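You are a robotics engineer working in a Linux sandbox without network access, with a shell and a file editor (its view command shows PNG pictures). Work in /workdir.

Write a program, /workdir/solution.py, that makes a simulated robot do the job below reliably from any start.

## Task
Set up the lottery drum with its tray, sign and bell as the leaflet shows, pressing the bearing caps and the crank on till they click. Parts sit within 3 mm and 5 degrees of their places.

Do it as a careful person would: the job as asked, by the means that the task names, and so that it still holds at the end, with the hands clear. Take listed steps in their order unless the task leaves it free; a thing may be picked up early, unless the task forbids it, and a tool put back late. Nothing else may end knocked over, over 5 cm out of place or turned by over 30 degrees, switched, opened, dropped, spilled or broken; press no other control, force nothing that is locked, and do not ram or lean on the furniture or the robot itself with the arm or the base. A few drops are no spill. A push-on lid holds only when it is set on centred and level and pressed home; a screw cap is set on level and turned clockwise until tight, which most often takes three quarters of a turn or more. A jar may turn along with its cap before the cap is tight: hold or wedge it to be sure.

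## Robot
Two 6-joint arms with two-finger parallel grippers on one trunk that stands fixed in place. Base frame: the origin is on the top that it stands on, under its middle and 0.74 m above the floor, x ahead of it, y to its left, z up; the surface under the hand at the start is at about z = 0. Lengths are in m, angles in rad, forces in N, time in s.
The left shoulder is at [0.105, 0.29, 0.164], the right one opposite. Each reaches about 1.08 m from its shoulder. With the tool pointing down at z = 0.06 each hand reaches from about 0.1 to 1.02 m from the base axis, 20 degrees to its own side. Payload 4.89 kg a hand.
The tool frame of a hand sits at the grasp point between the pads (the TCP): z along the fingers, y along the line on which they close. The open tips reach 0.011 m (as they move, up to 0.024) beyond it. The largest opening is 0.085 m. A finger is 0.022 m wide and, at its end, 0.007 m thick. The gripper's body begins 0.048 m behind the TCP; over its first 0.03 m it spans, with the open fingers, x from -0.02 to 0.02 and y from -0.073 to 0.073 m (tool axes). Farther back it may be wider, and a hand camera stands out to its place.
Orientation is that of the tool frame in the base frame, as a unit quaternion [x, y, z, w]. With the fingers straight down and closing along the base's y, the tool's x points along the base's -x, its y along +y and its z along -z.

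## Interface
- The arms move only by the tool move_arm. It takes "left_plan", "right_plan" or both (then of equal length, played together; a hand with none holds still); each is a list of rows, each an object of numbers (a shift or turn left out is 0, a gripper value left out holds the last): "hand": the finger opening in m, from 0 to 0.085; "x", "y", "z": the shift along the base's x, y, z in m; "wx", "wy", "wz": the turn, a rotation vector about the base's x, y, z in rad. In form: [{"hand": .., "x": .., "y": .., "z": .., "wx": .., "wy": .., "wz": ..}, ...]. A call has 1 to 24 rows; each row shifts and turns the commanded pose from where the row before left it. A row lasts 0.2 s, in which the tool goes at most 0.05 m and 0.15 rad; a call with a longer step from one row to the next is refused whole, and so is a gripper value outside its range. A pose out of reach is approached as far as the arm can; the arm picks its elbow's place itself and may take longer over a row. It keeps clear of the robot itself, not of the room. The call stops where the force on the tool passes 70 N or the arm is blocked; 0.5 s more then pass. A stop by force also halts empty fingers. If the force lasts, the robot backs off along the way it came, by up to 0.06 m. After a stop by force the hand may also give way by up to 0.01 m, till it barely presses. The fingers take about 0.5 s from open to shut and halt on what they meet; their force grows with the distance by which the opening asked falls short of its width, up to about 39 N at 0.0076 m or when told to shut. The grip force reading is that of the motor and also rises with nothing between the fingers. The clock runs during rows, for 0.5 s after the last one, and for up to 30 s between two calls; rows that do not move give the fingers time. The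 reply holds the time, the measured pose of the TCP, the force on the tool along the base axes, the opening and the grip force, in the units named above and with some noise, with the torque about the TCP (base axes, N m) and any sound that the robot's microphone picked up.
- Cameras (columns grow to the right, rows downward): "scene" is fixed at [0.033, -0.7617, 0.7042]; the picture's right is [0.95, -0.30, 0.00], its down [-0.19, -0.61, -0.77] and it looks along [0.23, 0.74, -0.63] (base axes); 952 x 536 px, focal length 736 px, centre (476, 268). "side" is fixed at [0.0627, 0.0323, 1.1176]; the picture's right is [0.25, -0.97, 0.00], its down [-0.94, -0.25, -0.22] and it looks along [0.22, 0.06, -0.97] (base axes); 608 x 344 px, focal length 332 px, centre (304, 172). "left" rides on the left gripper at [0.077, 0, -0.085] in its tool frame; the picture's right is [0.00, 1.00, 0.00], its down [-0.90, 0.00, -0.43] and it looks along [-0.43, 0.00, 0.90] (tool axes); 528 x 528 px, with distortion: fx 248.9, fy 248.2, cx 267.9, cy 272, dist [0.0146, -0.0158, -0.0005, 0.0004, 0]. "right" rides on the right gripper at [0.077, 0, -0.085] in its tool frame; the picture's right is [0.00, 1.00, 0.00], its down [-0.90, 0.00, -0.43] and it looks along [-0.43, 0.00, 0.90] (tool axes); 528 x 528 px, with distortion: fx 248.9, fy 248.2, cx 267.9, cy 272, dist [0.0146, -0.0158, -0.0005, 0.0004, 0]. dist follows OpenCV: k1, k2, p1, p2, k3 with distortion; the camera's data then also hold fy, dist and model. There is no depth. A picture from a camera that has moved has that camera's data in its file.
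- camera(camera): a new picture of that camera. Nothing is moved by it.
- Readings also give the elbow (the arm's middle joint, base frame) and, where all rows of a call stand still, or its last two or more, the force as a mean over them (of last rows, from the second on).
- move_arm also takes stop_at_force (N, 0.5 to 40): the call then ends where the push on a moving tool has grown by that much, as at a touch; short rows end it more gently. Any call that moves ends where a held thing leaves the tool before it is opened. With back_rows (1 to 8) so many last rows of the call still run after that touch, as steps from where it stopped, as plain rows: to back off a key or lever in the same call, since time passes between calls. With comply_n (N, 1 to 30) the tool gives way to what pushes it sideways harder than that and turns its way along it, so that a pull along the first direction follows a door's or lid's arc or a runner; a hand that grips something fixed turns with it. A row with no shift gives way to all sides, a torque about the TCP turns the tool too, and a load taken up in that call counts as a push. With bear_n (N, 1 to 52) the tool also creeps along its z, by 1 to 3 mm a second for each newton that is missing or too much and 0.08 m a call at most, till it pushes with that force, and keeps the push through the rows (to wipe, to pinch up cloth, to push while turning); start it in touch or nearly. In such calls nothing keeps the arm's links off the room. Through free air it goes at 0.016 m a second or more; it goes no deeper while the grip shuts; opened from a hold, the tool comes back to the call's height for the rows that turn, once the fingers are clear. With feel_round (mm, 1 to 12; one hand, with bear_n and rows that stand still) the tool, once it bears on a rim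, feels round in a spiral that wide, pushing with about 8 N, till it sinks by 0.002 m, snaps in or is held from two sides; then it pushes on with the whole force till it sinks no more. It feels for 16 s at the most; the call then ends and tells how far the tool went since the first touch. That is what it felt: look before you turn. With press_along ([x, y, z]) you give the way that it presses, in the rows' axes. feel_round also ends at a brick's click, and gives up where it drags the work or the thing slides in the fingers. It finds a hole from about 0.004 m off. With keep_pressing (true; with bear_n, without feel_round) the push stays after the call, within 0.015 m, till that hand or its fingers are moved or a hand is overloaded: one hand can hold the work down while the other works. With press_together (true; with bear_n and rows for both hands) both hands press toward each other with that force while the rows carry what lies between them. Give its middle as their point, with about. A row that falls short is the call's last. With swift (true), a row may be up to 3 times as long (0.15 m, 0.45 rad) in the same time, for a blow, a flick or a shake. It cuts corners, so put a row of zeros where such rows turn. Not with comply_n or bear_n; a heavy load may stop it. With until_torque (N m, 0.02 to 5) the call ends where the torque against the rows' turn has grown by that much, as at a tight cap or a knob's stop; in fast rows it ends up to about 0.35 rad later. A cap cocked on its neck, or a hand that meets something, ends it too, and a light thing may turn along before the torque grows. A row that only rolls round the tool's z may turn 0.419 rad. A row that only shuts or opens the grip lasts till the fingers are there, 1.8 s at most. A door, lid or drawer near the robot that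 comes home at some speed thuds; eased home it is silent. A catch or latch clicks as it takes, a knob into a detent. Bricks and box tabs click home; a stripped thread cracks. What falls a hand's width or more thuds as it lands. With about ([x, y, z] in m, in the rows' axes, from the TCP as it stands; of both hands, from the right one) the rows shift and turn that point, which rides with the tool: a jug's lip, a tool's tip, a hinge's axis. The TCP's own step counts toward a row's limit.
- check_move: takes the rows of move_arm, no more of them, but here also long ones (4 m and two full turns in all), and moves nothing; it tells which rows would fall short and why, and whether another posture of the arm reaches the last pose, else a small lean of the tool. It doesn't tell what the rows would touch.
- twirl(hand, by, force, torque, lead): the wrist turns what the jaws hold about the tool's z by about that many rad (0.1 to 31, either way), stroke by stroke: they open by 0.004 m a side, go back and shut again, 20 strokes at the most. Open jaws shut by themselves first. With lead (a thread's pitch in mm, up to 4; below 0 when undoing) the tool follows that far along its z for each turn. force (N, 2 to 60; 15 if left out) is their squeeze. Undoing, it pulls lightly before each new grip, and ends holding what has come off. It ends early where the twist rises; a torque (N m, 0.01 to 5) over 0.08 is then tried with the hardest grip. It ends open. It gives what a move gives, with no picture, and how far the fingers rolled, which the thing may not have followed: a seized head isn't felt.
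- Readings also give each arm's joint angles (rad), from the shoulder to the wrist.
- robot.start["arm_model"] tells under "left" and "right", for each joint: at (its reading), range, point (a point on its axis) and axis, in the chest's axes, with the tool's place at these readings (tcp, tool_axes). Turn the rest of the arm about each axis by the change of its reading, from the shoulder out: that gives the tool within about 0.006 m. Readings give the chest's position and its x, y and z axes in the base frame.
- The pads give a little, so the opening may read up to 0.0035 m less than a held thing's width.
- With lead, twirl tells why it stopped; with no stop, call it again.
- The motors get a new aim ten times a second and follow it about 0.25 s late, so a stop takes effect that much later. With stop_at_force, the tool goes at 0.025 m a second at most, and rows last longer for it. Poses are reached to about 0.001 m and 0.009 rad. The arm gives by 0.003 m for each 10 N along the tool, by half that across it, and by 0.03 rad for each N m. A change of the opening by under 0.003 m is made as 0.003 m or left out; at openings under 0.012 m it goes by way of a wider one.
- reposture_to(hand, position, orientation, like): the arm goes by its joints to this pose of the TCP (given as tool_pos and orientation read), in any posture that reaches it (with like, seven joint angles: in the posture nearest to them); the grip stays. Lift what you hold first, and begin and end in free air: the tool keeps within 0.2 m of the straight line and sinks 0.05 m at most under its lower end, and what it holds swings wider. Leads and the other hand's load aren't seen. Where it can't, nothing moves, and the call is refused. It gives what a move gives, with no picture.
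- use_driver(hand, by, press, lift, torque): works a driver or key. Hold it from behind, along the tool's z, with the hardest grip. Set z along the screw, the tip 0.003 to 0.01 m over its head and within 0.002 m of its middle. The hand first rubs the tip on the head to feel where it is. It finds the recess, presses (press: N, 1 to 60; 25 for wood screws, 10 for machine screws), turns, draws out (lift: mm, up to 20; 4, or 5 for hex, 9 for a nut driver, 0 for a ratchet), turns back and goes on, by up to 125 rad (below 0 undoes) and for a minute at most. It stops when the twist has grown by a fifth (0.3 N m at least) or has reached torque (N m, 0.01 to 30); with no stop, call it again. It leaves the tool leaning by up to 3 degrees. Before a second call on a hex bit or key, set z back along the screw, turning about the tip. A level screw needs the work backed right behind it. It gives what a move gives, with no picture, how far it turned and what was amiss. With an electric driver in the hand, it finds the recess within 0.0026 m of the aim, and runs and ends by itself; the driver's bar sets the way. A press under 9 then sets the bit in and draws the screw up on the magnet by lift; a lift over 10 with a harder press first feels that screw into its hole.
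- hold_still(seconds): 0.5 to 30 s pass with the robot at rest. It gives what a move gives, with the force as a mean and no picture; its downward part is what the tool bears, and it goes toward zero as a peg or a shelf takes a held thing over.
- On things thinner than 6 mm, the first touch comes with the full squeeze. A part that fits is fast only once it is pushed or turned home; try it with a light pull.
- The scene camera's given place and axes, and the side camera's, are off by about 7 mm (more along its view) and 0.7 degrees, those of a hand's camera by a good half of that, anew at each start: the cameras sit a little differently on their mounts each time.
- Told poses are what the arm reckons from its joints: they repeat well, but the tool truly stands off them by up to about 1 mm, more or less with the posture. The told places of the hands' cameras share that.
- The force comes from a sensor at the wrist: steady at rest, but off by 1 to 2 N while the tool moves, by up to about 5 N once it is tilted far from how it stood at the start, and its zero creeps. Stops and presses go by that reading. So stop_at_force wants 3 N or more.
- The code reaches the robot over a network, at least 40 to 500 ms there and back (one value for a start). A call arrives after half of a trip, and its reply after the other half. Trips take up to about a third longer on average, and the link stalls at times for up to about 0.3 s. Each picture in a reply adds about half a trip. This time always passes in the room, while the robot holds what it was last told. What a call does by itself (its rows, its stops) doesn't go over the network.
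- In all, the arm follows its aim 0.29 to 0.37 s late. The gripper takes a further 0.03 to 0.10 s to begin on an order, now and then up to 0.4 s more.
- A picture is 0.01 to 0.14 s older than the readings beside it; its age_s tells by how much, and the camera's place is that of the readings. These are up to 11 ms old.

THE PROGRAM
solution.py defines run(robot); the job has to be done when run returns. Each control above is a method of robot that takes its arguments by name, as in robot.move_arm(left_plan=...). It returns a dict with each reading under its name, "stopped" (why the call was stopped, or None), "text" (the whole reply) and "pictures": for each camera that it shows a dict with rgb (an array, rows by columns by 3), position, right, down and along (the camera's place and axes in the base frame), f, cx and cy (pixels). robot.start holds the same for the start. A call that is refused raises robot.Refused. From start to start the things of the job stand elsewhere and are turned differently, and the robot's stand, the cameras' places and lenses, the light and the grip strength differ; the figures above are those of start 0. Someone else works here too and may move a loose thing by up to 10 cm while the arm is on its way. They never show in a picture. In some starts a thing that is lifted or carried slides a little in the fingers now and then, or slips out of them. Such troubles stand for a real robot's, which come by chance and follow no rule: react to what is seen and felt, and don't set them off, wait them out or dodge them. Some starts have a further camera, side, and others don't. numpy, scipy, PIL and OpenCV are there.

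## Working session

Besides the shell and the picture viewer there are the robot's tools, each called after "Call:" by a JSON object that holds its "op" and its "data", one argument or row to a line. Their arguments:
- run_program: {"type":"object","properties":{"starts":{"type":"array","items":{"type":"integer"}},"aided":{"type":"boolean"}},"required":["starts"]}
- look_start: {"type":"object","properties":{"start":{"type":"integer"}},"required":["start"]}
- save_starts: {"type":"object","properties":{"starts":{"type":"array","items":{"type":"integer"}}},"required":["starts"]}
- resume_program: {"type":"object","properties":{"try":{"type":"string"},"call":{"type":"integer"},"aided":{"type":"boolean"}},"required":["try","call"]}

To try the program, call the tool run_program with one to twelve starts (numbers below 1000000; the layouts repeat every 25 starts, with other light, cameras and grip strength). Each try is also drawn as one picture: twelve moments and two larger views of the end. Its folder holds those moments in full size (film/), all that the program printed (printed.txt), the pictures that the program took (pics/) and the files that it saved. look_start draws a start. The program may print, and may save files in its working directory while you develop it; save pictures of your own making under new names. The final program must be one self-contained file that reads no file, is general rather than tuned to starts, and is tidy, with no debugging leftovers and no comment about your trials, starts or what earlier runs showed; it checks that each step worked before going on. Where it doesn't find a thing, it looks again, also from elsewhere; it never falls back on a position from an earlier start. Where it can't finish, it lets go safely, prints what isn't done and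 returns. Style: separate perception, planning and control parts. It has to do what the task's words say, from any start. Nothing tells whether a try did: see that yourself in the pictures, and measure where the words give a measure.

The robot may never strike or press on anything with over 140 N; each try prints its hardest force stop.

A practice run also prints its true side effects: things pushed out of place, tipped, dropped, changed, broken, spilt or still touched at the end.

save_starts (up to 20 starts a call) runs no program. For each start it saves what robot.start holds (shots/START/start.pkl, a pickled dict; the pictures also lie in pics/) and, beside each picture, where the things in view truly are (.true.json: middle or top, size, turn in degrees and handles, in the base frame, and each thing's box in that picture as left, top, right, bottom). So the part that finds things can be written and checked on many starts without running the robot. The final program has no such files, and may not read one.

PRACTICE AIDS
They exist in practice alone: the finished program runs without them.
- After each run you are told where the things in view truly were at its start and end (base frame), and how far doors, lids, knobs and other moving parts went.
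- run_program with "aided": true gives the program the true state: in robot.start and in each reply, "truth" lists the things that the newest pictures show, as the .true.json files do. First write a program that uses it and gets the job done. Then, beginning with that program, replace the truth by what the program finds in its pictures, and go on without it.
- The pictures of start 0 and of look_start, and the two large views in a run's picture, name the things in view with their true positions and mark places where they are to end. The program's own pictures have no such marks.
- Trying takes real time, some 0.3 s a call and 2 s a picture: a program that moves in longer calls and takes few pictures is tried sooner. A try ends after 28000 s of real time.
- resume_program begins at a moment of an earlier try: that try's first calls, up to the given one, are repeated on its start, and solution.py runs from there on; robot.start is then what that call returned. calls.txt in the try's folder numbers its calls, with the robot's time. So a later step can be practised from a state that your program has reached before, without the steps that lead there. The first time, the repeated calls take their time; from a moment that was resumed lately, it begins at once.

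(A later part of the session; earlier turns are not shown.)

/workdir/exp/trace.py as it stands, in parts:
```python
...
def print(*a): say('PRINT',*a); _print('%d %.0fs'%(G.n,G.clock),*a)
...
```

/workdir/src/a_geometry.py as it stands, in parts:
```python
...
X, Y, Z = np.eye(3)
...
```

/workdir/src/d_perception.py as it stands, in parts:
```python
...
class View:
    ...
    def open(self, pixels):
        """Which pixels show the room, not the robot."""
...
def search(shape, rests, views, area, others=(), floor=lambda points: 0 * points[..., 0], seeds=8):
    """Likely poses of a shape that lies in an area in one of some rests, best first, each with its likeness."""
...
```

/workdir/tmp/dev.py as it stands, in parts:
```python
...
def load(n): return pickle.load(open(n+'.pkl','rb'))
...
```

```bash
cd /workdir && cat > tmp/t120.py <<'E'
import glob,re,numpy as np
for f in sorted(glob.glob('runs/02[2-4]_*/trace.txt')+glob.glob('runs/030_*/trace.txt')):
    hand=None; Y={'left':[],'right':[]}; M={}; pk=0; part=None; P={}
    for l in open(f):
        if m:=re.search(r' mount (\w+) \[(.*)\]',l): M[m[1]]=np.array(m[2].split(),float)
        if m:=re.search(r's pick (\w+)',l): part=m[1]
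        if m:=re.search(r's seat (\w+)',l): hand=m[1]
        if 'peck' in l: P[part]=P.get(part,0)+1
        if hand and (m:=re.search(r'truth base \[(.*)\] yaw (\S+)',l)):
            Y[hand].append([*np.array(m[1].split(),float)[:2],float(m[2])]); hand=None
    print(f[5:-10].ljust(13),*['%s n%d yaw %5.1f xy %.1f mz %5.1f |'%(h[0],len(y),np.median(np.array(y)[:,2]) if y else 0,np.median(np.hypot(*np.array(y)[:,:2].T)) if y else 0,M.get(h,[0]*6)[2]) for h,y in Y.items()],P)
E
python tmp/t120.py
```

```text
022_start100  l n5 yaw  -0.4 xy 0.9 mz  -0.8 | r n3 yaw  -0.2 xy 0.9 mz   2.3 | {'post': 13, 'tray': 1, 'drum': 1, 'cap': 9, 'sign': 1, 'bell': 1}
022_start101  l n1 yaw   0.0 xy 1.9 mz  -4.2 | r n5 yaw  -0.1 xy 0.4 mz   1.4 | {'post': 2, 'tray': 7, 'drum': 1, 'cap': 2}
022_start102  l n4 yaw  -0.4 xy 0.8 mz  -6.5 | r n4 yaw  -0.4 xy 0.8 mz  -6.7 | {'post': 2, 'tray': 9, 'drum': 1, 'cap': 9, 'sign': 1, 'bell': 1}
022_start103  l n1 yaw   0.0 xy 1.3 mz   3.5 | r n7 yaw   0.5 xy 0.8 mz  -4.5 | {'post': 2, 'tray': 4, 'drum': 2, 'cap': 2, 'sign': 2, 'bell': 1}
022_start104  l n4 yaw  -0.4 xy 0.5 mz   6.3 | r n4 yaw  -0.1 xy 0.5 mz  -1.1 | {'post': 6, 'tray': 2, 'drum': 1, 'cap': 4, 'sign': 1, 'bell': 1}
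022_start105  l n6 yaw  -0.8 xy 1.6 mz  -6.4 | r n2 yaw  -0.6 xy 1.6 mz  -4.9 | {'post': 2, 'tray': 6, 'drum': 6, 'cap': 15, 'sign': 1, 'bell': 1}
022_start106  l n5 yaw   0.1 xy 0.6 mz  -9.8 | r n3 yaw   0.0 xy 0.7 mz  -6.3 | {'post': 2, 'tray': 2, 'drum': 1, 'cap': 3, 'sign': 1, 'bell': 1}
022_start107  l n5 yaw   0.1 xy 0.8 mz  -0.7 | r n3 yaw   0.0 xy 0.4 mz  -4.7 | {'post': 2, 'tray': 2, 'drum': 1, 'cap': 12, 'sign': 5, 'bell': 1}
022_start108  l n5 yaw  -0.5 xy 0.2 mz   3.8 | r n3 yaw  -0.1 xy 0.1 mz  -1.1 | {'post': 2, 'tray': 1, 'drum': 1, 'cap': 7, 'sign': 1, 'bell': 1}
022_start109  l n4 yaw   0.0 xy 0.9 mz   3.2 | r n4 yaw  -0.1 xy 1.0 mz  -6.1 | {'post': 2, 'tray': 13, 'drum': 1, 'cap': 11, 'sign': 1, 'bell': 1}
022_start110  l n2 yaw   0.2 xy 1.2 mz   4.9 | r n4 yaw   0.6 xy 0.8 mz  -1.5 | {'post': 2, 'tray': 5, 'drum': 1, 'cap': 8}
022_start111  l n7 yaw   0.5 xy 0.5 mz  -4.3 | r n1 yaw   0.1 xy 0.8 mz  -3.2 | {'post': 2, 'tray': 1, 'drum': 1, 'cap': 7, 'sign': 3, 'bell': 1}
023_start125  l n1 yaw  -0.3 xy 1.0 mz  -0.4 | r n8 yaw  -0.3 xy 0.7 mz   2.6 | {'post': 98, 'tray': 7, 'drum': 1, 'cap': 6}
023_start126  l n2 yaw  -0.6 xy 0.6 mz  -0.5 | r n6 yaw  -0.4 xy 0.4 mz   4.7 | {'post': 2, 'tray': 6, 'drum': 1, 'cap': 3, 'sign': 1, 'bell': 1}
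023_start127  l n2 yaw  -0.5 xy 0.6 mz  -0.8 | r n6 yaw  -0.5 xy 0.6 mz   0.3 | {'post': 2, 'tray': 1, 'drum': 1, 'cap': 9, 'sign': 15, 'bell': 1}
023_start128  l n0 yaw   0.0 xy 0.0 mz  -3.0 | r n7 yaw   0.9 xy 0.9 mz  -1.2 | {'post': 2, 'tray': 56, 'drum': 1, 'cap': 18}
023_start129  l n6 yaw   0.2 xy 0.8 mz  -0.9 | r n2 yaw   0.2 xy 0.4 mz  -1.0 | {'post': 2, 'tray': 6, 'drum': 1, 'cap': 9, 'sign': 1, 'bell': 1}
023_start130  l n5 yaw  -0.4 xy 0.6 mz   2.7 | r n1 yaw  -0.1 xy 1.4 mz  -2.5 | {'post': 2, 'tray': 8, 'drum': 1, 'cap': 6}
023_start131  l n5 yaw   0.6 xy 1.0 mz  -3.3 | r n7 yaw   0.1 xy 0.3 mz  -1.0 | {'post': 2, 'tray': 1, 'drum': 1, 'cap': 201}
023_start132  l n6 yaw   0.1 xy 0.7 mz   2.4 | r n3 yaw  -0.1 xy 1.1 mz  -6.3 | {'post': 2, 'tray': 1, 'drum': 1, 'cap': 2, 'sign': 33, 'bell': 1}
023_start133  l n4 yaw  -0.7 xy 0.7 mz   2.8 | r n4 yaw  -0.1 xy 0.7 mz  -7.0 | {'post': 2, 'tray': 1, 'drum': 5, 'cap': 21, 'sign': 1, 'bell': 1}
023_start134  l n2 yaw   0.2 xy 0.6 mz   8.1 | r n2 yaw  -0.1 xy 0.9 mz   0.2 | {'post': 2, 'tray': 1, 'drum': 1}
023_start135  l n3 yaw   0.0 xy 0.9 mz   2.0 | r n5 yaw  -0.5 xy 0.7 mz   2.2 | {'post': 20, 'tray': 1, 'drum': 1, 'cap': 5, 'sign': 1, 'bell': 1}
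023_start136  l n3 yaw   1.0 xy 1.7 mz -10.3 | r n5 yaw   0.2 xy 0.8 mz   2.1 | {'post': 2, 'tray': 5, 'drum': 1, 'cap': 3, 'sign': 12}
024_start150  l n5 yaw   0.2 xy 0.5 mz  -1.9 | r n3 yaw  -0.1 xy 0.5 mz  -2.3 | {'post': 2, 'tray': 1, 'drum': 1, 'cap': 21, 'sign': 1, 'bell': 1}
024_start151  l n1 yaw  -0.4 xy 1.0 mz  -0.9 | r n7 yaw   0.1 xy 0.8 mz   0.0 | {'post': 2, 'tray': 5, 'drum': 1, 'cap': 3, 'sign': 1, 'bell': 1}
024_start152  l n4 yaw  -0.6 xy 0.5 mz   6.7 | r n4 yaw  -0.2 xy 0.4 mz  -0.2 | {'post': 2, 'tray': 5, 'drum': 1, 'cap': 3, 'sign': 5, 'bell': 1}
024_start153  l n1 yaw   0.1 xy 0.3 mz   2.0 | r n7 yaw   0.6 xy 0.4 mz   2.6 | {'post': 2, 'tray': 5, 'drum': 1, 'cap': 3, 'sign': 1, 'bell': 1}
024_start154  l n4 yaw   0.1 xy 1.2 mz   7.7 | r n4 yaw   0.1 xy 0.5 mz  -5.6 | {'post': 3, 'tray': 5, 'drum': 1, 'cap': 9, 'sign': 5, 'bell': 1}
024_start155  l n6 yaw  -0.8 xy 1.0 mz   7.1 | r n2 yaw  -0.3 xy 1.1 mz  -3.7 | {'post': 2, 'tray': 2, 'drum': 1, 'cap': 2, 'sign': 1, 'bell': 1}
024_start156  l n6 yaw   0.2 xy 0.6 mz  -2.3 | r n2 yaw   0.1 xy 0.5 mz  -2.5 | {'post': 2, 'tray': 5, 'drum': 1, 'cap': 9, 'sign': 4, 'bell': 1}
024_start157  l n6 yaw   0.0 xy 0.9 mz  -3.4 | r n2 yaw   0.0 xy 0.6 mz  -4.7 | {'post': 2, 'tray': 1, 'drum': 1, 'cap': 16, 'sign': 4, 'bell': 1}
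024_start158  l n5 yaw  -0.3 xy 1.4 mz -10.3 | r n3 yaw  -0.5 xy 0.6 mz  -2.0 | {'post': 3, 'tray': 2, 'drum': 1, 'cap': 2, 'sign': 1, 'bell': 1}
024_start159  l n5 yaw   0.1 xy 1.5 mz   3.2 | r n3 yaw   0.3 xy 0.8 mz  -4.9 | {'post': 2, 'tray': 1, 'drum': 1, 'cap': 5, 'sign': 1, 'bell': 1}
024_start160  l n3 yaw  -0.1 xy 0.1 mz  -1.5 | r n5 yaw  -0.2 xy 0.9 mz   6.1 | {'post': 4, 'tray': 5, 'drum': 1, 'cap': 6, 'sign': 2, 'bell': 1}
024_start161  l n6 yaw   0.7 xy 0.4 mz   3.7 | r n2 yaw   0.6 xy 1.1 mz  -6.4 | {'post': 2, 'tray': 1, 'drum': 1, 'cap': 3, 'sign': 1, 'bell': 1}
030_start13   l n3 yaw  -0.3 xy 0.6 mz  -2.3 | r n5 yaw  -0.3 xy 0.6 mz  -6.5 | {'post': 2, 'tray': 1, 'drum': 1, 'cap': 12, 'sign': 2, 'bell': 1}
030_start14   l n5 yaw   0.0 xy 1.5 mz  -0.2 | r n5 yaw   0.5 xy 0.9 mz -10.9 | {'post': 2, 'tray': 39, 'drum': 1, 'cap': 42, 'sign': 1, 'bell': 1}
030_start15   l n1 yaw  -0.6 xy 1.8 mz   3.0 | r n7 yaw  -0.6 xy 1.1 mz   5.3 | {'post': 2, 'tray': 5, 'drum': 4, 'cap': 19, 'sign': 1, 'bell': 1}
030_start17   l n4 yaw   0.2 xy 0.7 mz -12.0 | r n4 yaw   0.2 xy 0.7 mz  -6.7 | {'post': 6, 'tray': 8, 'drum': 1, 'cap': 26, 'sign': 1, 'bell': 1}
```

```bash
cd /workdir && cat tmp/pdev.py; cat tmp/mock.py; sed -n 330,641p src/d_perception.py
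```

```text
def heading(pose): return np.arctan2(pose[1,0],pose[0,0])
exec(open('/workdir/tmp/dev.py').read())
for f in 'b_parts c_robot d_perception'.split(): exec(compile(open(f'/workdir/src/{f}.py').read(),f,'exec'))
exec(open('/workdir/tmp/truth.py').read())
NAMES={'lottery drum base':'base','drum post':'post','prize sign':'sign','post rack':'rack','ball tray':'tray','bearing cap':'cap','hand bell':'bell','lottery drum':'drum','drum crank':'crank','lottery drum leaflet':'leaflet'}
def mkview(l,mounts):
    r=l['read']; h=l['hand']; bodies=[(MAST,SAME)]; C=[]
    for k in HANDS:
        P=frame(Rotation.from_quat(r[k+'_orientation']).as_matrix(),r[k+'_tool_pos']); bodies.append((gripper(min(max(r[k+'_width'],0),WIDEST)),P))
        C.append(forward(k,np.delete(r[k+'_joint angles'],2))[1][0])
        if k==h: tool=P
    v=View(l["pic"],tool,mounts[h],bodies,(np.vstack(C),np.tile(BALL_RADII,2))); v.tag=l['tag']; v.hand=h; v.rgb=l['pic']['rgb']; v.tool=tool
    return v
def data(s):
    D=pickle.load(open(f'/workdir/runs/006_start{s}/data.pkl','rb')); mounts={h:np.eye(4) for h in HANDS}
    import os
    f=f'/workdir/tmp/mounts{s}.pkl'
    if os.path.exists(f) and USECAL: mounts=pickle.load(open(f,'rb'))
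    return [mkview(l,mounts) for l in D['log']],[(NAMES[t['name']],)+true_pose(t) for t in D['truth']],mounts
USECAL=True
def overlay(v,shape,P,size=400,pad=1.25,draw=True,gam=0.6):
    c=v.project(place(P,shape.corners)); mid=(c.min(0)+c.max(0))/2; r=(c.max(0)-c.min(0)).max()/2*pad; k=size/(2*r)
    A=np.array([[-k,0,size/2+k*mid[0]],[0,-k,size/2+k*mid[1]]]); im=cv2.warpAffine(v.rgb,A,(size,size),flags=cv2.INTER_CUBIC); im=(255*(im/255.)**gam).astype(np.uint8).copy()
    if draw:
        picked,px,ac,rim=_edges_in(v,shape,P); ok=~shape.hides(shape.edge_points[picked],place(inverse(P),v.eye))
        for p,m in zip(px[ok],rim[ok]): cv2.circle(im,tuple(np.rint(A@np.r_[p,1]).astype(int)),1,(0,255,0) if m else (0,255,255),-1)
    return im
import pickle,glob,json,time,sys
class Mock:
    class Refused(Exception): pass
    def __init__(s,n):
        s.start=pickle.load(open(f'/workdir/shots/{n}/start.pkl','rb'))
        T={}
        for f in glob.glob(f'/workdir/shots/{n}/pics/*.true.json'):
            for t in json.load(open(f))['things']: T[(t['name'],tuple(t['centre']))]=t
        s.start['truth']=list(T.values()); s.r=dict(s.start); s.calls=0
        s.P={h:frame(Rotation.from_quat(s.r[h+'_orientation']).as_matrix(),s.r[h+'_tool_pos']) for h in HANDS}
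    def move_arm(s,left_plan=None,right_plan=None,**kw):
        s.r=dict(s.r); s.calls+=1
        for h,rows in(('left',left_plan),('right',right_plan)):
            if not rows: continue
            assert 1<=len(rows)<=24
            for r in rows:
                d=np.array([r.get(k,0) for k in('x','y','z')]); w=np.array([r.get(k,0) for k in('wx','wy','wz')])
                assert np.linalg.norm(d)<=0.05 and np.linalg.norm(w)<=0.15
                s.P[h]=shift(*d)@turn(w,s.P[h][:3,3])@s.P[h]
                if 'hand' in r: s.r[h+'_width']=r['hand']
            q=joints_for(h,s.P[h])
            if q is None: print('MOCK: out of reach',h)
            else: s.r[h+'_joint angles']=list(np.insert(q,2,0))
            s.r[h+'_tool_pos']=list(s.P[h][:3,3]); s.r[h+'_orientation']=list(Rotation.from_matrix(s.P[h][:3,:3]).as_quat())
        s.r['clock']+=0.9+0.2*len(left_plan or right_plan)
        return s.r
    def camera(s,camera): return dict(pictures={camera:s.start['pictures'][camera]},truth=s.start['truth'])
            for name in set(names):
                own = names == name
                share = 1 / np.sqrt(own.sum())
                found = found + share * (view.read(view.colour(name), spots[:, own]) * seen[:, own]).sum(axis=1)
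                counted = counted + share * seen[:, own].sum(axis=1)
            means.append((found / counted, seen.mean(axis=1) if len(names) else 0.0))
        total += (means[0][0] - 0.8 * means[1][0]) * means[0][1] ** 2
        weight += means[0][1] ** 2
    return total / weight


def best_views(views, shape, point, count):
    """The views that take in most of a shape at a point, from nearest."""
    around = point + 0.6 * shape.radius * np.vstack([np.zeros(3), X, -X, Y, -Y])
    worth = [view.open(view.project(around)).mean() ** 3 / np.linalg.norm(view.eye - point) for view in views]
    return [views[k] for k in np.argsort(worth)[::-1][:count] if worth[k] > 0.1]


def _scored(shape, pose, views, others):
    """Fits a rough pose in the views that show it best.  Gives its likeness and the fitted pose."""
    near = best_views(views, shape, place(pose, shape.centre), 4)
    pixels = shape.radius * near[0].focal[0] / np.linalg.norm(near[0].eye - pose[:3, 3]) if near else 0
    return judged(shape, pose, near, others, LYING, (np.clip(0.2 * pixels, 5, 10), 4, 2.5))


def _climb(judge, best, around):
    """Fits the poses around the best one for as long as that improves the likeness."""
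    for _ in range(4):
        score, pose = best
        best = max([best] + [judge(other) for other in around(pose)], key=first)
        if best[0] < score + 0.02:
            break
    return best


def polish(shape, pose, views, others):
    """Fits a rough pose, also from poses that are shifted and turned on the table."""
    def around(pose):
        changes = [shift(*max(4 * MM, shape.radius / 11) * way) for way in (X, -X, Y, -Y)]
        changes.append(turn(np.pi * Z, pose[:3, 3]))
        return (changes + [turn(angle * DEG * Z, place(pose, shape.centre)) for angle in (-9, 9)]) @ pose

    judge = functools.partial(_scored, shape, views=views, others=others)
    return _climb(judge, judge(pose), around)


def _refined(shape, guesses, views, others, count):
    """Fits the most promising of some guessed poses.  Gives them best first, each with its likeness."""
    guesses, tried, found = sorted(guesses, key=first, reverse=True), [], []

    def beside(one, other):
        return np.linalg.norm(place(one, shape.centre) - place(other, shape.centre)) < shape.radius

    for contrast, pose in guesses:
        if contrast < max(0.12, 0.4 * guesses[0][0]) or len(tried) >= count:
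            break
        close = [old for old in tried if beside(old, pose)]
        if len(close) < max(4, count // 3) and not any(gap(old, pose)[1] < 25 * DEG for old in close):
            tried.append(pose)
            found.append(_scored(shape, pose, views, others))
    found.sort(key=first, reverse=True)
    for index, (score, pose) in enumerate(found):
        if index == 0 or (score > 0.6 * found[0][0] and sum(beside(pose, other) for _, other in found[:index]) < 2):
            found[index] = max(found[index], polish(shape, pose, views, others), key=first)
    return sorted(found, key=first, reverse=True)


def headings(rests, twins, step=15 * DEG):
    """The poses that look different among some rests, each turned about the vertical step by step."""
    poses, covered = [], np.zeros((0, 9))
    for rest, angle in itertools.product(rests, np.arange(0, 2 * np.pi - step / 2, step)):
        pose = turn(angle * Z) @ rest
        if not np.any(covered @ pose[:3, :3].ravel() > 1 + 2 * np.cos(0.8 * step)):
            poses.append(pose)
            covered = np.vstack([covered] + [(pose @ twin)[:3, :3].ravel() for twin in twins])
    return poses


def search(shape, rests, views, area, others=(), floor=lambda points: 0 * points[..., 0], seeds=8):
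    """Likely poses of a shape that lies in an area in one of some rests, best first, each with its likeness."""
    step, middle = max(6 * MM, shape.radius / 6), place(rests[0], shape.centre)
    grid = grid_of(area, step)
    grid[..., 2] = floor(grid)
    shifts = max(3 * MM, shape.radius / 9) * np.array([(i, j, 0) for i in range(-4, 5) for j in range(-4, 5)])
    guesses = []
    for seed in _colourful(shape, middle[2], views, grid, step, others, seeds):
        near = best_views(views, shape, seed + middle, 3)
        for rest in rests if near else []:
            contrasts = _contrasts(shape, shift(*seed) @ rest, near, shifts)
            guesses.append((contrasts.max(), shift(*seed + shifts[contrasts.argmax()]) @ rest))
    return _refined(shape, guesses, views, others, seeds + 2 + min(len(rests) // 8, 8))


def _evidence(view, colours, others):
    """For each of some colours, how much each pixel speaks for or against it; known look-alikes say nothing."""
    mask = view.open(np.dstack(np.meshgrid(*map(np.arange, view.size)))).astype(np.uint8)
    for corners in [place(pose, solid.corners) for shape, pose in others for solid in shape.solids
                    if solid.colour in colours | {"wood", "card"}]:
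        cv2.fillConvexPoly(mask, cv2.convexHull(np.rint(view.project(corners)).astype(np.int32)), 0)
    return {name: (view.colour(name) - 0.35) * cv2.erode(mask, np.ones((3, 3))) for name in colours}


def search_tumbled(shape, views, point, others):
    """Likely poses of a shape that lies any way round near a point, each with its likeness.

    A shrinking flock of poses is jostled to where it covers most of the shape's colours, and then fitted to the edges.
    """
    random, picked = np.random.default_rng(0), np.flatnonzero(np.isin(shape.skin_colours, list(COLOURS)))
    picked, middle = picked[::max(1, len(picked) // 200)], shape.centroid
    names = shape.skin_colours[picked]
    maps = [_evidence(view, set(names), others) for view in views]

    def cover(rotations, centres):
        points = (shape.skin[picked] - middle) @ rotations.transpose(0, 2, 1) + centres[:, None]
        normals, total = shape.skin_normals[picked] @ rotations.transpose(0, 2, 1), 0.0
        for view, evidence in zip(views, maps):
            pixels, facing = view.project(points), np.maximum((normals * unit(view.eye - points)).sum(axis=2), 0)
            for name, image in evidence.items():
                total = total + (view.read(image, pixels[:, names == name]) * facing[:, names == name]).sum(axis=1)
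        return total / len(picked) + 10 * np.minimum(points[..., 2].min(axis=1), 0)

    cloud = point + random.uniform(-1, 1, (40000, 3)) * (shape.radius + 0.025)
    cloud = cloud[cloud[:, 2] > 0]
    filled = sum(view.read(np.max(list(evidence.values()), axis=0), view.project(cloud))
                 for view, evidence in zip(views, maps))
    centres = cloud[np.argsort(-filled)[:400]]
    centres = 0.3 * centres + 0.7 * np.median(centres, axis=0)
    rotations = Rotation.random(400, random_state=0).as_matrix()
    scores = cover(rotations, centres)
    for count, step in zip(np.geomspace(400, 16, 40).astype(int), np.geomspace(0.25, 0.02, 40)):
        kept = []
        for k in np.argsort(-scores):
            traces = (rotations[kept] * rotations[k]).sum(axis=(1, 2))
            if len(kept) < count and not np.any(traces > 1 + 2 * np.cos(15 * DEG)):
                kept.append(k)
        parents, jolts = np.resize(kept, 800), random.normal(size=(2, 800, 3)) * step * random.uniform(size=(2, 800, 1))
        jolts[:, :len(kept)] = 0
        rotations = Rotation.from_rotvec(jolts[0]).as_matrix() @ rotations[parents]
        centres = centres[parents] + jolts[1] * shape.radius
        scores = cover(rotations, centres)
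        best = [max(np.flatnonzero(parents == k), key=scores.__getitem__) for k in kept]
        rotations, centres, scores = rotations[best], centres[best], scores[best]

    judge = functools.partial(judged, shape, views=views, others=others, spread=LEANING, reaches=(5, 4, 2.5))
    found = sorted((judge(frame(*guess) @ shift(*-middle)) for guess in zip(rotations, centres)), key=first)
    changes = [turn(half * np.pi * Y, middle) @ turn(k * 45 * DEG * X, middle) for half in (0, 1) for k in range(8)]
    for way in (X, -X, Y, -Y, Z, -Z):
        changes += [shift(*0.12 * shape.radius * way), turn(12 * DEG * way, middle)]
    found += [_climb(judge, entry, lambda pose: pose @ changes) for entry in found[-2:]]
    return [(score, pose) for score, pose in found if place(pose, shape.corners)[:, 2].min() > -5 * MM]


def credit(shape, pose, views, others):
    """How far the likeness of a pose is to be believed, from 0 to 1.

    It is less where little of the shape or none of its print is in sight, and where it floats or lies within others.
    """
    points, core = place(pose, shape.probes), place(pose, (shape.probes + shape.centroid) / 2)
    views = best_views(views, shape, place(pose, shape.centre), 4)
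    unread = shape in PRINTS and not any(_print_match(shape, pose, view, others) for view in views)
    return (np.interp(likeness(shape, pose, views, others)[1], (0.0, 0.6), (0.3, 1.0))
            * np.interp(min(room_among(points, others).min(), points[:, 2].min()), (5 * MM, 10 * MM), (1.0, 0.8))
            * np.interp(np.mean(room_among(core, others) < 0), (0.0, 0.2), (1.0, 0.4))
            * (0.6 if unread else 1.0))


def hollowness(patch, pose, views, others):
    """How uneven and dark a patch looks, in each of the views that shows it squarely and whole."""
    found, points = [], place(pose, patch.points)
    for view in views:
        if _facing(patch, pose, view) > 0.55 and view.sees(points, others).mean() > 0.95:
            pixels = view.project(points)
            levels = view.read(cv2.GaussianBlur(view.tones[..., 2], (0, 0), 0.8), pixels)
            slope = np.c_[pixels, np.ones(len(pixels))]
            uneven = np.std(levels - slope @ np.linalg.lstsq(slope, levels, rcond=None)[0])
            found.append(uneven + 0.2 * max(-2.3 - np.median(levels), 0))
    return found


def search_leaflet(views):
    """The likeliest pose of the leaflet, which stands beyond the kit and faces the robot, with its likeness."""
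    middle = shift(0.6, 0.05)
    shifts, guesses = grid_of(Area(np.eye(4), (0.14, 0.36)), 8 * MM).reshape(-1, 3), []
    for angle in np.arange(-20, 21, 4) * DEG:
        contrasts = _contrasts(LEAFLET, middle @ turn(angle * Z), views, shifts)
        guesses.append((contrasts.max(), shift(*shifts[contrasts.argmax()]) @ middle @ turn(angle * Z)))
    return (_refined(LEAFLET, guesses, views, (), 1) or [(0.0, None)])[0]


def walls_around(leaflet, views):
    """The planes of the wall behind the leaflet and of the one at the table's left edge, where a dark gap shows it."""
    along, out = np.arange(-0.55, 0.05, 0.015), np.arange(0.45, 0.9, 0.003)
    best, left = 0.1, leaflet @ shift(y=0.52)
    for angle in np.arange(-2, 2.1, 0.5) * DEG:
        axes = leaflet @ turn(angle * Z)
        points = place(axes, along[:, None, None] * X + out[:, None] * Y)
        total, count = 0.0, 0.0
        for view in views:
            pixels = view.project(points)
            level, seen = view.read(view.tones[..., 2], pixels), view.open(pixels)
            seen = seen[:, :-4] & seen[:, 4:]
            total = total + (np.clip(level[:, :-4] - level[:, 4:], -0.1, 0.4) * seen).sum(axis=0)
            count = count + seen.sum(axis=0)
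        steps = total / np.maximum(count, len(along) / 2)
        if steps.max() > best:
            best, left = steps.max(), axes @ shift(y=out[steps.argmax() + 2])
    return [-inverse(leaflet @ shift(x=0.09))[0], -inverse(left)[1]]


def search_roll(shape, pose, views, others, span):
    """Turns a shape about its own x axis, by at most a span, to where the pictures show it best."""
    spread = np.array([0.7 * MM, 0.5 * MM, 0.3 * MM, 8 * DEG, 0.2 * DEG, 0.3 * DEG])
    found = []
    for angle in np.linspace(-span, span, 1 + 2 * int(span / (9 * DEG))):
        rolled = fit(shape, pose @ turn(angle * X), views, others, spread, axes=pose)
        found.append((likeness(shape, rolled, views, others)[0], rolled))
    return max(found, key=first)


def hatch_contrasts(pose, views):
    """For each face of the drum's rim: how much yellower than its borders its middle is seen to be."""
    contrasts = np.zeros(len(DRUM_FACES))
    for (index, face), view in itertools.product(enumerate(pose @ DRUM_FACES), views):
        patches = [view.project(place(face, points)) for points in (HATCH, BESIDE_HATCH, BESIDE_HATCH * (-1, 1, 1))]
        if unit(place(inverse(face), view.eye) - HATCH.mean(axis=0))[2] > 0.3 and view.open(np.vstack(patches)).all():
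            middle, *borders = (np.median(view.read(view.tones[..., 1], pixels)) for pixels in patches)
            contrasts[index] = max(contrasts[index], middle - max(borders))
    return contrasts


def between_pads(shape, pose, view):
    """How well a view shows a shape at about a pose between the fingers of its own hand."""
    return likeness(shape, fit(shape, pose, [view], spread=IN_PADS, axes=view.tool, held=True), [view], held=True)[0]


def slid_in_hand(shape, gripped, views):
    """A held shape's pose in the tool's frame, given where it was gripped and that it may since have slid down."""
    down, slides = unit(-views[-1].tool[2, :3] * (1, 0, 1)), np.arange(-3, 22, 0.5) * MM
    scores = np.zeros(len(slides))
    for view, (index, slide) in itertools.product(views, enumerate(slides)):
        pose = view.tool @ shift(*slide * down) @ gripped
        edges = Edges(view, shape, pose, (), 4.0, held=True)
        if len(edges.local) > 2:
            pixels_per_mm = edges.slopes(pose, view.tool)[:, :3] @ down * MM
            weights = np.minimum(pixels_per_mm ** 2, 1.0) * np.where(edges.rim, 1.0, 0.2)
            scores[index] += edges.match(pose, 2.5)[1] @ weights / (weights.sum() + 2)
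    slide = slides[scores.argmax()]
    return shift(*slide * down) @ gripped if slide > 2.4 * MM else gripped


class Scene:
    """Where the things stand.  A part that sits on another moves with it."""

    def __init__(self):
        self.poses, self.holders, self.walls = {}, {}, []
        self.doubtful = set()

    def add(self, name, pose, holder=None):
        self.poses[name], self.holders[name] = pose, holder

    def remove(self, name):
        del self.poses[name], self.holders[name]

    def group(self, name):
        return [name] + [part for other, holder in self.holders.items() if holder == name for part in self.group(other)]

    def move(self, name, pose):
        change = pose @ inverse(self.poses[name])
        for other in self.group(name):
            self.poses[other] = change @ self.poses[other]

    def whole(self, name):
        """The shape of a thing together with all that sits on it."""
        group, into = self.group(name), inverse(self.poses[name])
        parts = [(kind_of(part).shape, into @ self.poses[part]) for part in group]
        return joined(*parts) if group[1:] else kind_of(name).shape

    def floor(self, points):
        """The height of what lies under some points: the table, the base or the rack."""
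        height = 0 * points[..., 0]
        for name in {"base", "rack"} & set(self.poses):
            size = KINDS[name].shape.solids[0].corners.max(axis=0)
            height[np.all(np.abs(place(inverse(self.poses[name]), points)[..., :2]) < size[:2], axis=-1)] = size[2]
        return height

    def bodies(self, *left_out):
        return [(kind_of(name).shape, pose) for name, pose in self.poses.items() if name not in left_out]

    def seat(self, name):
        return self.poses["base"] @ STEPS[name].seat

    def sits(self, name, pose):
        """Whether a part at a pose is down in its seat."""
        relative, axis = inverse(self.seat(name)) @ pose, 0 if name in ("drum", "crank") else 2
        return np.linalg.norm(relative[:3, 3]) < 3.5 * MM and relative[axis, axis] > np.cos(4.2 * DEG)

    def niches(self, name):
        """The free places in the rack and on the base into which a part may have fallen."""
        alike = [other for other in STEPS if kind_of(other) is kind_of(name)]
        poses = [self.seat(other) for other in alike]
        poses += [self.poses["rack"] @ RACK_PLACES[other] for other in alike if other in RACK_PLACES]
        return [pose for pose in poses
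                if all(gap(pose, self.poses[other])[0] > 0.01 for other in set(alike) & set(self.poses) - {name})]

    def centre(self, name):
        """Puts a part that has been seen in its seat exactly there; drum and crank keep their turn about the axle."""
        self.move(name, self.seat(name) @ turn((name in ("drum", "crank")) * self.roll_of(name) * X))

    def roll_of(self, name):
        """How far the drum or the crank is turned about the axle from where the leaflet shows it."""
        relative = inverse(self.seat(name)) @ self.poses[name]
        return np.arctan2(relative[2, 1], relative[1, 1])
```

```bash
cd /workdir && cat tmp/t110.py; python tmp/t110.py; cat tmp/truth.py; ls shots; python - <<'E'
import pickle,numpy as np
np.set_printoptions(precision=3,suppress=True)
print(pickle.load(open('tmp/walls.pkl','rb'))[0])
E
```

```text
exec(open('/workdir/tmp/rdev.py').read())
import json
for s in list(range(24))+[46,71,96]:
    try: D=pickle.load(open(f'/workdir/shots/{s}/start.pkl','rb'))
    except: continue
    T={}
    for f in glob.glob(f'/workdir/shots/{s}/pics/*.true.json'):
        J=json.load(open(f)); J=J if isinstance(J,list) else J.get('things',J)
        for t in J:
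            if isinstance(t,dict) and 'centre' in t: T[t['name']]=t
    out=[]
    for k,h in (('hand bell','right'),('lottery drum','right'),('prize sign','left')):
        if k in T:
            d=np.array(T[k]['centre'][:2])-(ARM_FOOT*MIRROR[h][:3])[:2]; out.append('%s r %.3f pan %.2f'%(k[-4:],np.hypot(*d),np.arctan2(d[1]*MIRROR[h][1],d[0])-np.pi/2))
    print(s,'pans R %.2f L %.2f'%(D['right_joint angles'][0],D['left_joint angles'][0]),*out,'side' in D['pictures'],np.round(D['pictures']['scene']['position'],2),T.get('lottery drum leaflet',{}).get('centre'),sep=' | ')
0 | pans R 0.44 L -0.33 | bell r 0.296 pan -1.34 | drum r 0.443 pan -1.08 | sign r 0.352 pan -1.35 | True | [ 0.03 -0.76  0.7 ] | [0.641, 0.052, 0.133]
1 | pans R 0.62 L -0.33 | bell r 0.424 pan -1.46 | drum r 0.400 pan -1.12 | sign r 0.207 pan -0.73 | True | [ 0.42 -0.66  0.87] | [0.59, 0.031, 0.133]
2 | pans R 0.74 L -0.53 | bell r 0.233 pan -0.23 | drum r 0.458 pan -1.05 | sign r 0.341 pan -1.50 | True | [ 0.2  -0.68  0.75] | [0.623, 0.064, 0.133]
3 | pans R 0.74 L -0.58 | bell r 0.146 pan -1.13 | drum r 0.342 pan -1.07 | sign r 0.249 pan -0.81 | True | [ 0.28 -0.61  0.79] | [0.563, 0.047, 0.133]
4 | pans R 0.38 L -0.27 | bell r 0.187 pan -1.22 | drum r 0.419 pan -1.11 | sign r 0.209 pan -1.03 | True | [ 0.28 -0.76  0.8 ] | [0.611, 0.039, 0.133]
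5 | pans R 0.75 L -1.27 | bell r 0.474 pan -0.13 | drum r 0.515 pan -0.68 | sign r 0.461 pan -1.75 | True | [-0.09  0.02  0.84] | [0.637, 0.197, 0.133]
6 | pans R 0.59 L -0.38 | bell r 0.181 pan -1.03 | drum r 0.392 pan -1.23 | sign r 0.384 pan -1.23 | True | [-0.01 -0.69  0.68] | [0.595, 0.001, 0.133]
7 | pans R 0.01 L -0.47 | bell r 0.200 pan -0.49 | drum r 0.394 pan -0.91 | sign r 0.286 pan -1.36 | True | [-0.1   0.    0.83] | [0.557, 0.104, 0.133]
8 | pans R 0.65 L -0.63 | bell r 0.308 pan -0.89 | drum r 0.480 pan -0.95 | sign r 0.329 pan -1.45 | True | [ 0.37 -0.61  0.75] | [0.611, 0.101, 0.133]
9 | pans R 0.01 L -0.23 | bell r 0.119 pan -0.93 | drum r 0.339 pan -1.36 | sign r 0.519 pan -0.95 | True | [ 0.1  -0.74  0.73] | [0.619, -0.105, 0.133]
10 | pans R 0.01 L -0.59 | bell r 0.197 pan -0.22 | drum r 0.381 pan -1.17 | sign r 0.306 pan -1.35 | True | [ 0.1  -0.75  0.66] | [0.578, -0.029, 0.133]
11 | pans R 0.71 L -0.47 | bell r 0.187 pan -0.94 | drum r 0.378 pan -1.02 | sign r 0.373 pan -1.42 | True | [ 0.07 -0.7   0.66] | [0.619, 0.001, 0.133]
12 | pans R 0.69 L -0.62 | bell r 0.197 pan -0.94 | drum r 0.424 pan -1.10 | sign r 0.187 pan -1.24 | True | [ 0.19 -0.73  0.74] | [0.595, 0.092, 0.133]
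13 | pans R 0.01 L -0.56 | bell r 0.271 pan -0.38 | drum r 0.448 pan -1.06 | sign r 0.196 pan -1.22 | True | [ 0.7  -0.27  0.99] | None
14 | pans R 0.01 L -0.24 | bell r 0.244 pan -1.50 | drum r 0.288 pan -1.08 | sign r 0.386 pan -1.21 | True | [ 0.4  -0.96  1.55] | [0.546, -0.134, 0.133]
15 | pans R 0.61 L -0.46 | bell r 0.236 pan -0.87 | drum r 0.416 pan -0.95 | sign r 0.183 pan -1.45 | True | [ 0.5  -0.59  0.67] | [0.558, 0.123, 0.133]
16 | pans R 0.48 L -0.55 | bell r 0.195 pan -0.70 | drum r 0.388 pan -1.17 | sign r 0.359 pan -1.37 | True | [ 0.24 -1.02  0.81] | [0.606, -0.028, 0.133]
17 | pans R 0.01 L -0.49 | bell r 0.191 pan -0.27 | drum r 0.406 pan -1.23 | sign r 0.317 pan -1.21 | True | [ 0.48 -1.41  0.98] | [0.632, -0.064, 0.133]
18 | pans R 0.38 L -0.33 | bell r 0.146 pan -1.09 | drum r 0.345 pan -1.29 | sign r 0.400 pan -1.21 | True | [ 0.42 -0.68  0.72] | [0.612, -0.057, 0.133]
19 | pans R 0.46 L -0.64 | bell r 0.302 pan -1.51 | drum r 0.355 pan -1.20 | sign r 0.375 pan -1.18 | True | [ 0.38 -0.99  0.97] | [0.607, -0.094, 0.133]
20 | pans R 0.69 L -0.68 | bell r 0.352 pan -0.44 | drum r 0.586 pan -0.80 | sign r 0.383 pan -1.90 | True | [ 0.46 -0.47  0.66] | [0.604, 0.288, 0.133]
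21 | pans R -0.36 L -0.22 | bell r 0.121 pan 0.39 | drum r 0.239 pan -1.21 | sign r 0.373 pan -0.99 | True | [ 0.16 -1.23  1.36] | [0.51, -0.109, 0.133]
22 | pans R 0.60 L -0.41 | bell r 0.210 pan -1.41 | drum r 0.404 pan -1.20 | sign r 0.421 pan -1.26 | True | [-0.34 -0.69  1.5 ] | [0.635, -0.074, 0.133]
23 | pans R 0.70 L -0.58 | bell r 0.271 pan -0.22 | drum r 0.355 pan -1.01 | sign r 0.311 pan -1.23 | True | [ 0.2  -0.69  0.65] | [0.562, -0.096, 0.133]
46 | pans R -0.36 L -0.31 | bell r 0.121 pan 0.39 | drum r 0.239 pan -1.21 | sign r 0.373 pan -0.99 | True | [-0.36 -0.61  0.63] | [0.51, -0.109, 0.133]
71 | pans R -0.36 L -0.04 | bell r 0.121 pan 0.39 | drum r 0.239 pan -1.21 | sign r 0.373 pan -0.99 | True | [-0.11 -0.01  0.83] | [0.51, -0.109, 0.133]
96 | pans R -0.36 L -0.10 | bell r 0.121 pan 0.39 | drum r 0.239 pan -1.21 | sign r 0.373 pan -0.99 | True | [-0.11 -0.01  0.83] | [0.51, -0.109, 0.133]
def true_pose(t):
    """pose of my model from a truth entry of a part at rest at the start"""
    c=np.array(t['centre']); a=t['yaw']*DEG; n=t['name']; G=shift(c[0],c[1],0)
    if n=='lottery drum base': return BASE,G@turn(Z*a)
    if n=='drum post': return POST,G@turn(Z*a)@shift(0,0,.024)
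    if n=='prize sign': return SIGN,G@turn(Z*a)@shift(0,0,.024)
    if n=='post rack': return RACK,G@turn(Z*(a+np.pi/2))
    if n=='ball tray': return TRAY,G@turn(Z*a)
    if n=='bearing cap': return CAP,G@turn(Z*a)
    if n=='hand bell': return BELL,G
    if n=='lottery drum': return DRUM,G@turn(Z*(a+np.pi))@shift(-.009,0,.0693)
    if n=='drum crank': return CRANK,G@turn(Z*(a+np.pi/2))@shift(-.028,.0228,.011)@turn(-X*np.pi/2)
    if n=='lottery drum leaflet': return LEAFLET,G@turn(Z*(a+np.pi/2))
    return None,None
def truths(s):
    T={}
    for f in glob.glob(f'/workdir/shots/{s}/pics/*.true.json'):
        for t in json.load(open(f))['things']: T[(t['name'],tuple(t['centre']))]=t
    return [(t['name'],)+true_pose(t) for t in T.values() if true_pose(t)[0] is not None]
0
1
10
11
12
13
14
15
16
17
18
19
2
20
21
22
23
3
4
46
5
6
7
71
8
9
96
[array([-0.995, -0.105, -0.   ,  0.733]), array([ 0.096, -0.995, -0.   ,  0.551])]
```

```bash
cd /workdir && python - <<'E'
import cv2,glob,numpy as np
T=[]
for s in (21,46):
    row=[]
    for c in ('scene','side','left','right'):
        f=glob.glob(f'shots/{s}/pics/*_{c}.png')
        im=cv2.imread(f[0]) if f else np.zeros((344,608,3),np.uint8)
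        row.append(cv2.resize(im,(int(im.shape[1]*344/im.shape[0]),344)))
    T.append(np.hstack(row))
w=min(t.shape[1] for t in T)
cv2.imwrite('tmp/o.png',np.vstack([t[:,:w] for t in T]))
E
ls runs/027_start21 runs/027_start21/pics runs/028_start21/pics | head -60; ls exp
```

```text
runs/027_start21:
pics

runs/027_start21/pics:
000_left.json
000_left.png
000_right.json
000_right.png
000_scene.json
000_scene.png
000_side.json
000_side.png

runs/028_start21/pics:
003_right.json
003_right.png
004_side.json
004_side.png
007_side.json
007_side.png
009_side.json
009_side.png
012_side.json
012_side.png
014_side.json
014_side.png
016_side.json
016_side.png
018_side.json
018_side.png
d1.py
dropdata.py
drops.py
e1.py
e30.py
lib.py
r1.py
r2.py
r3.py
scan.py
trace.py
```

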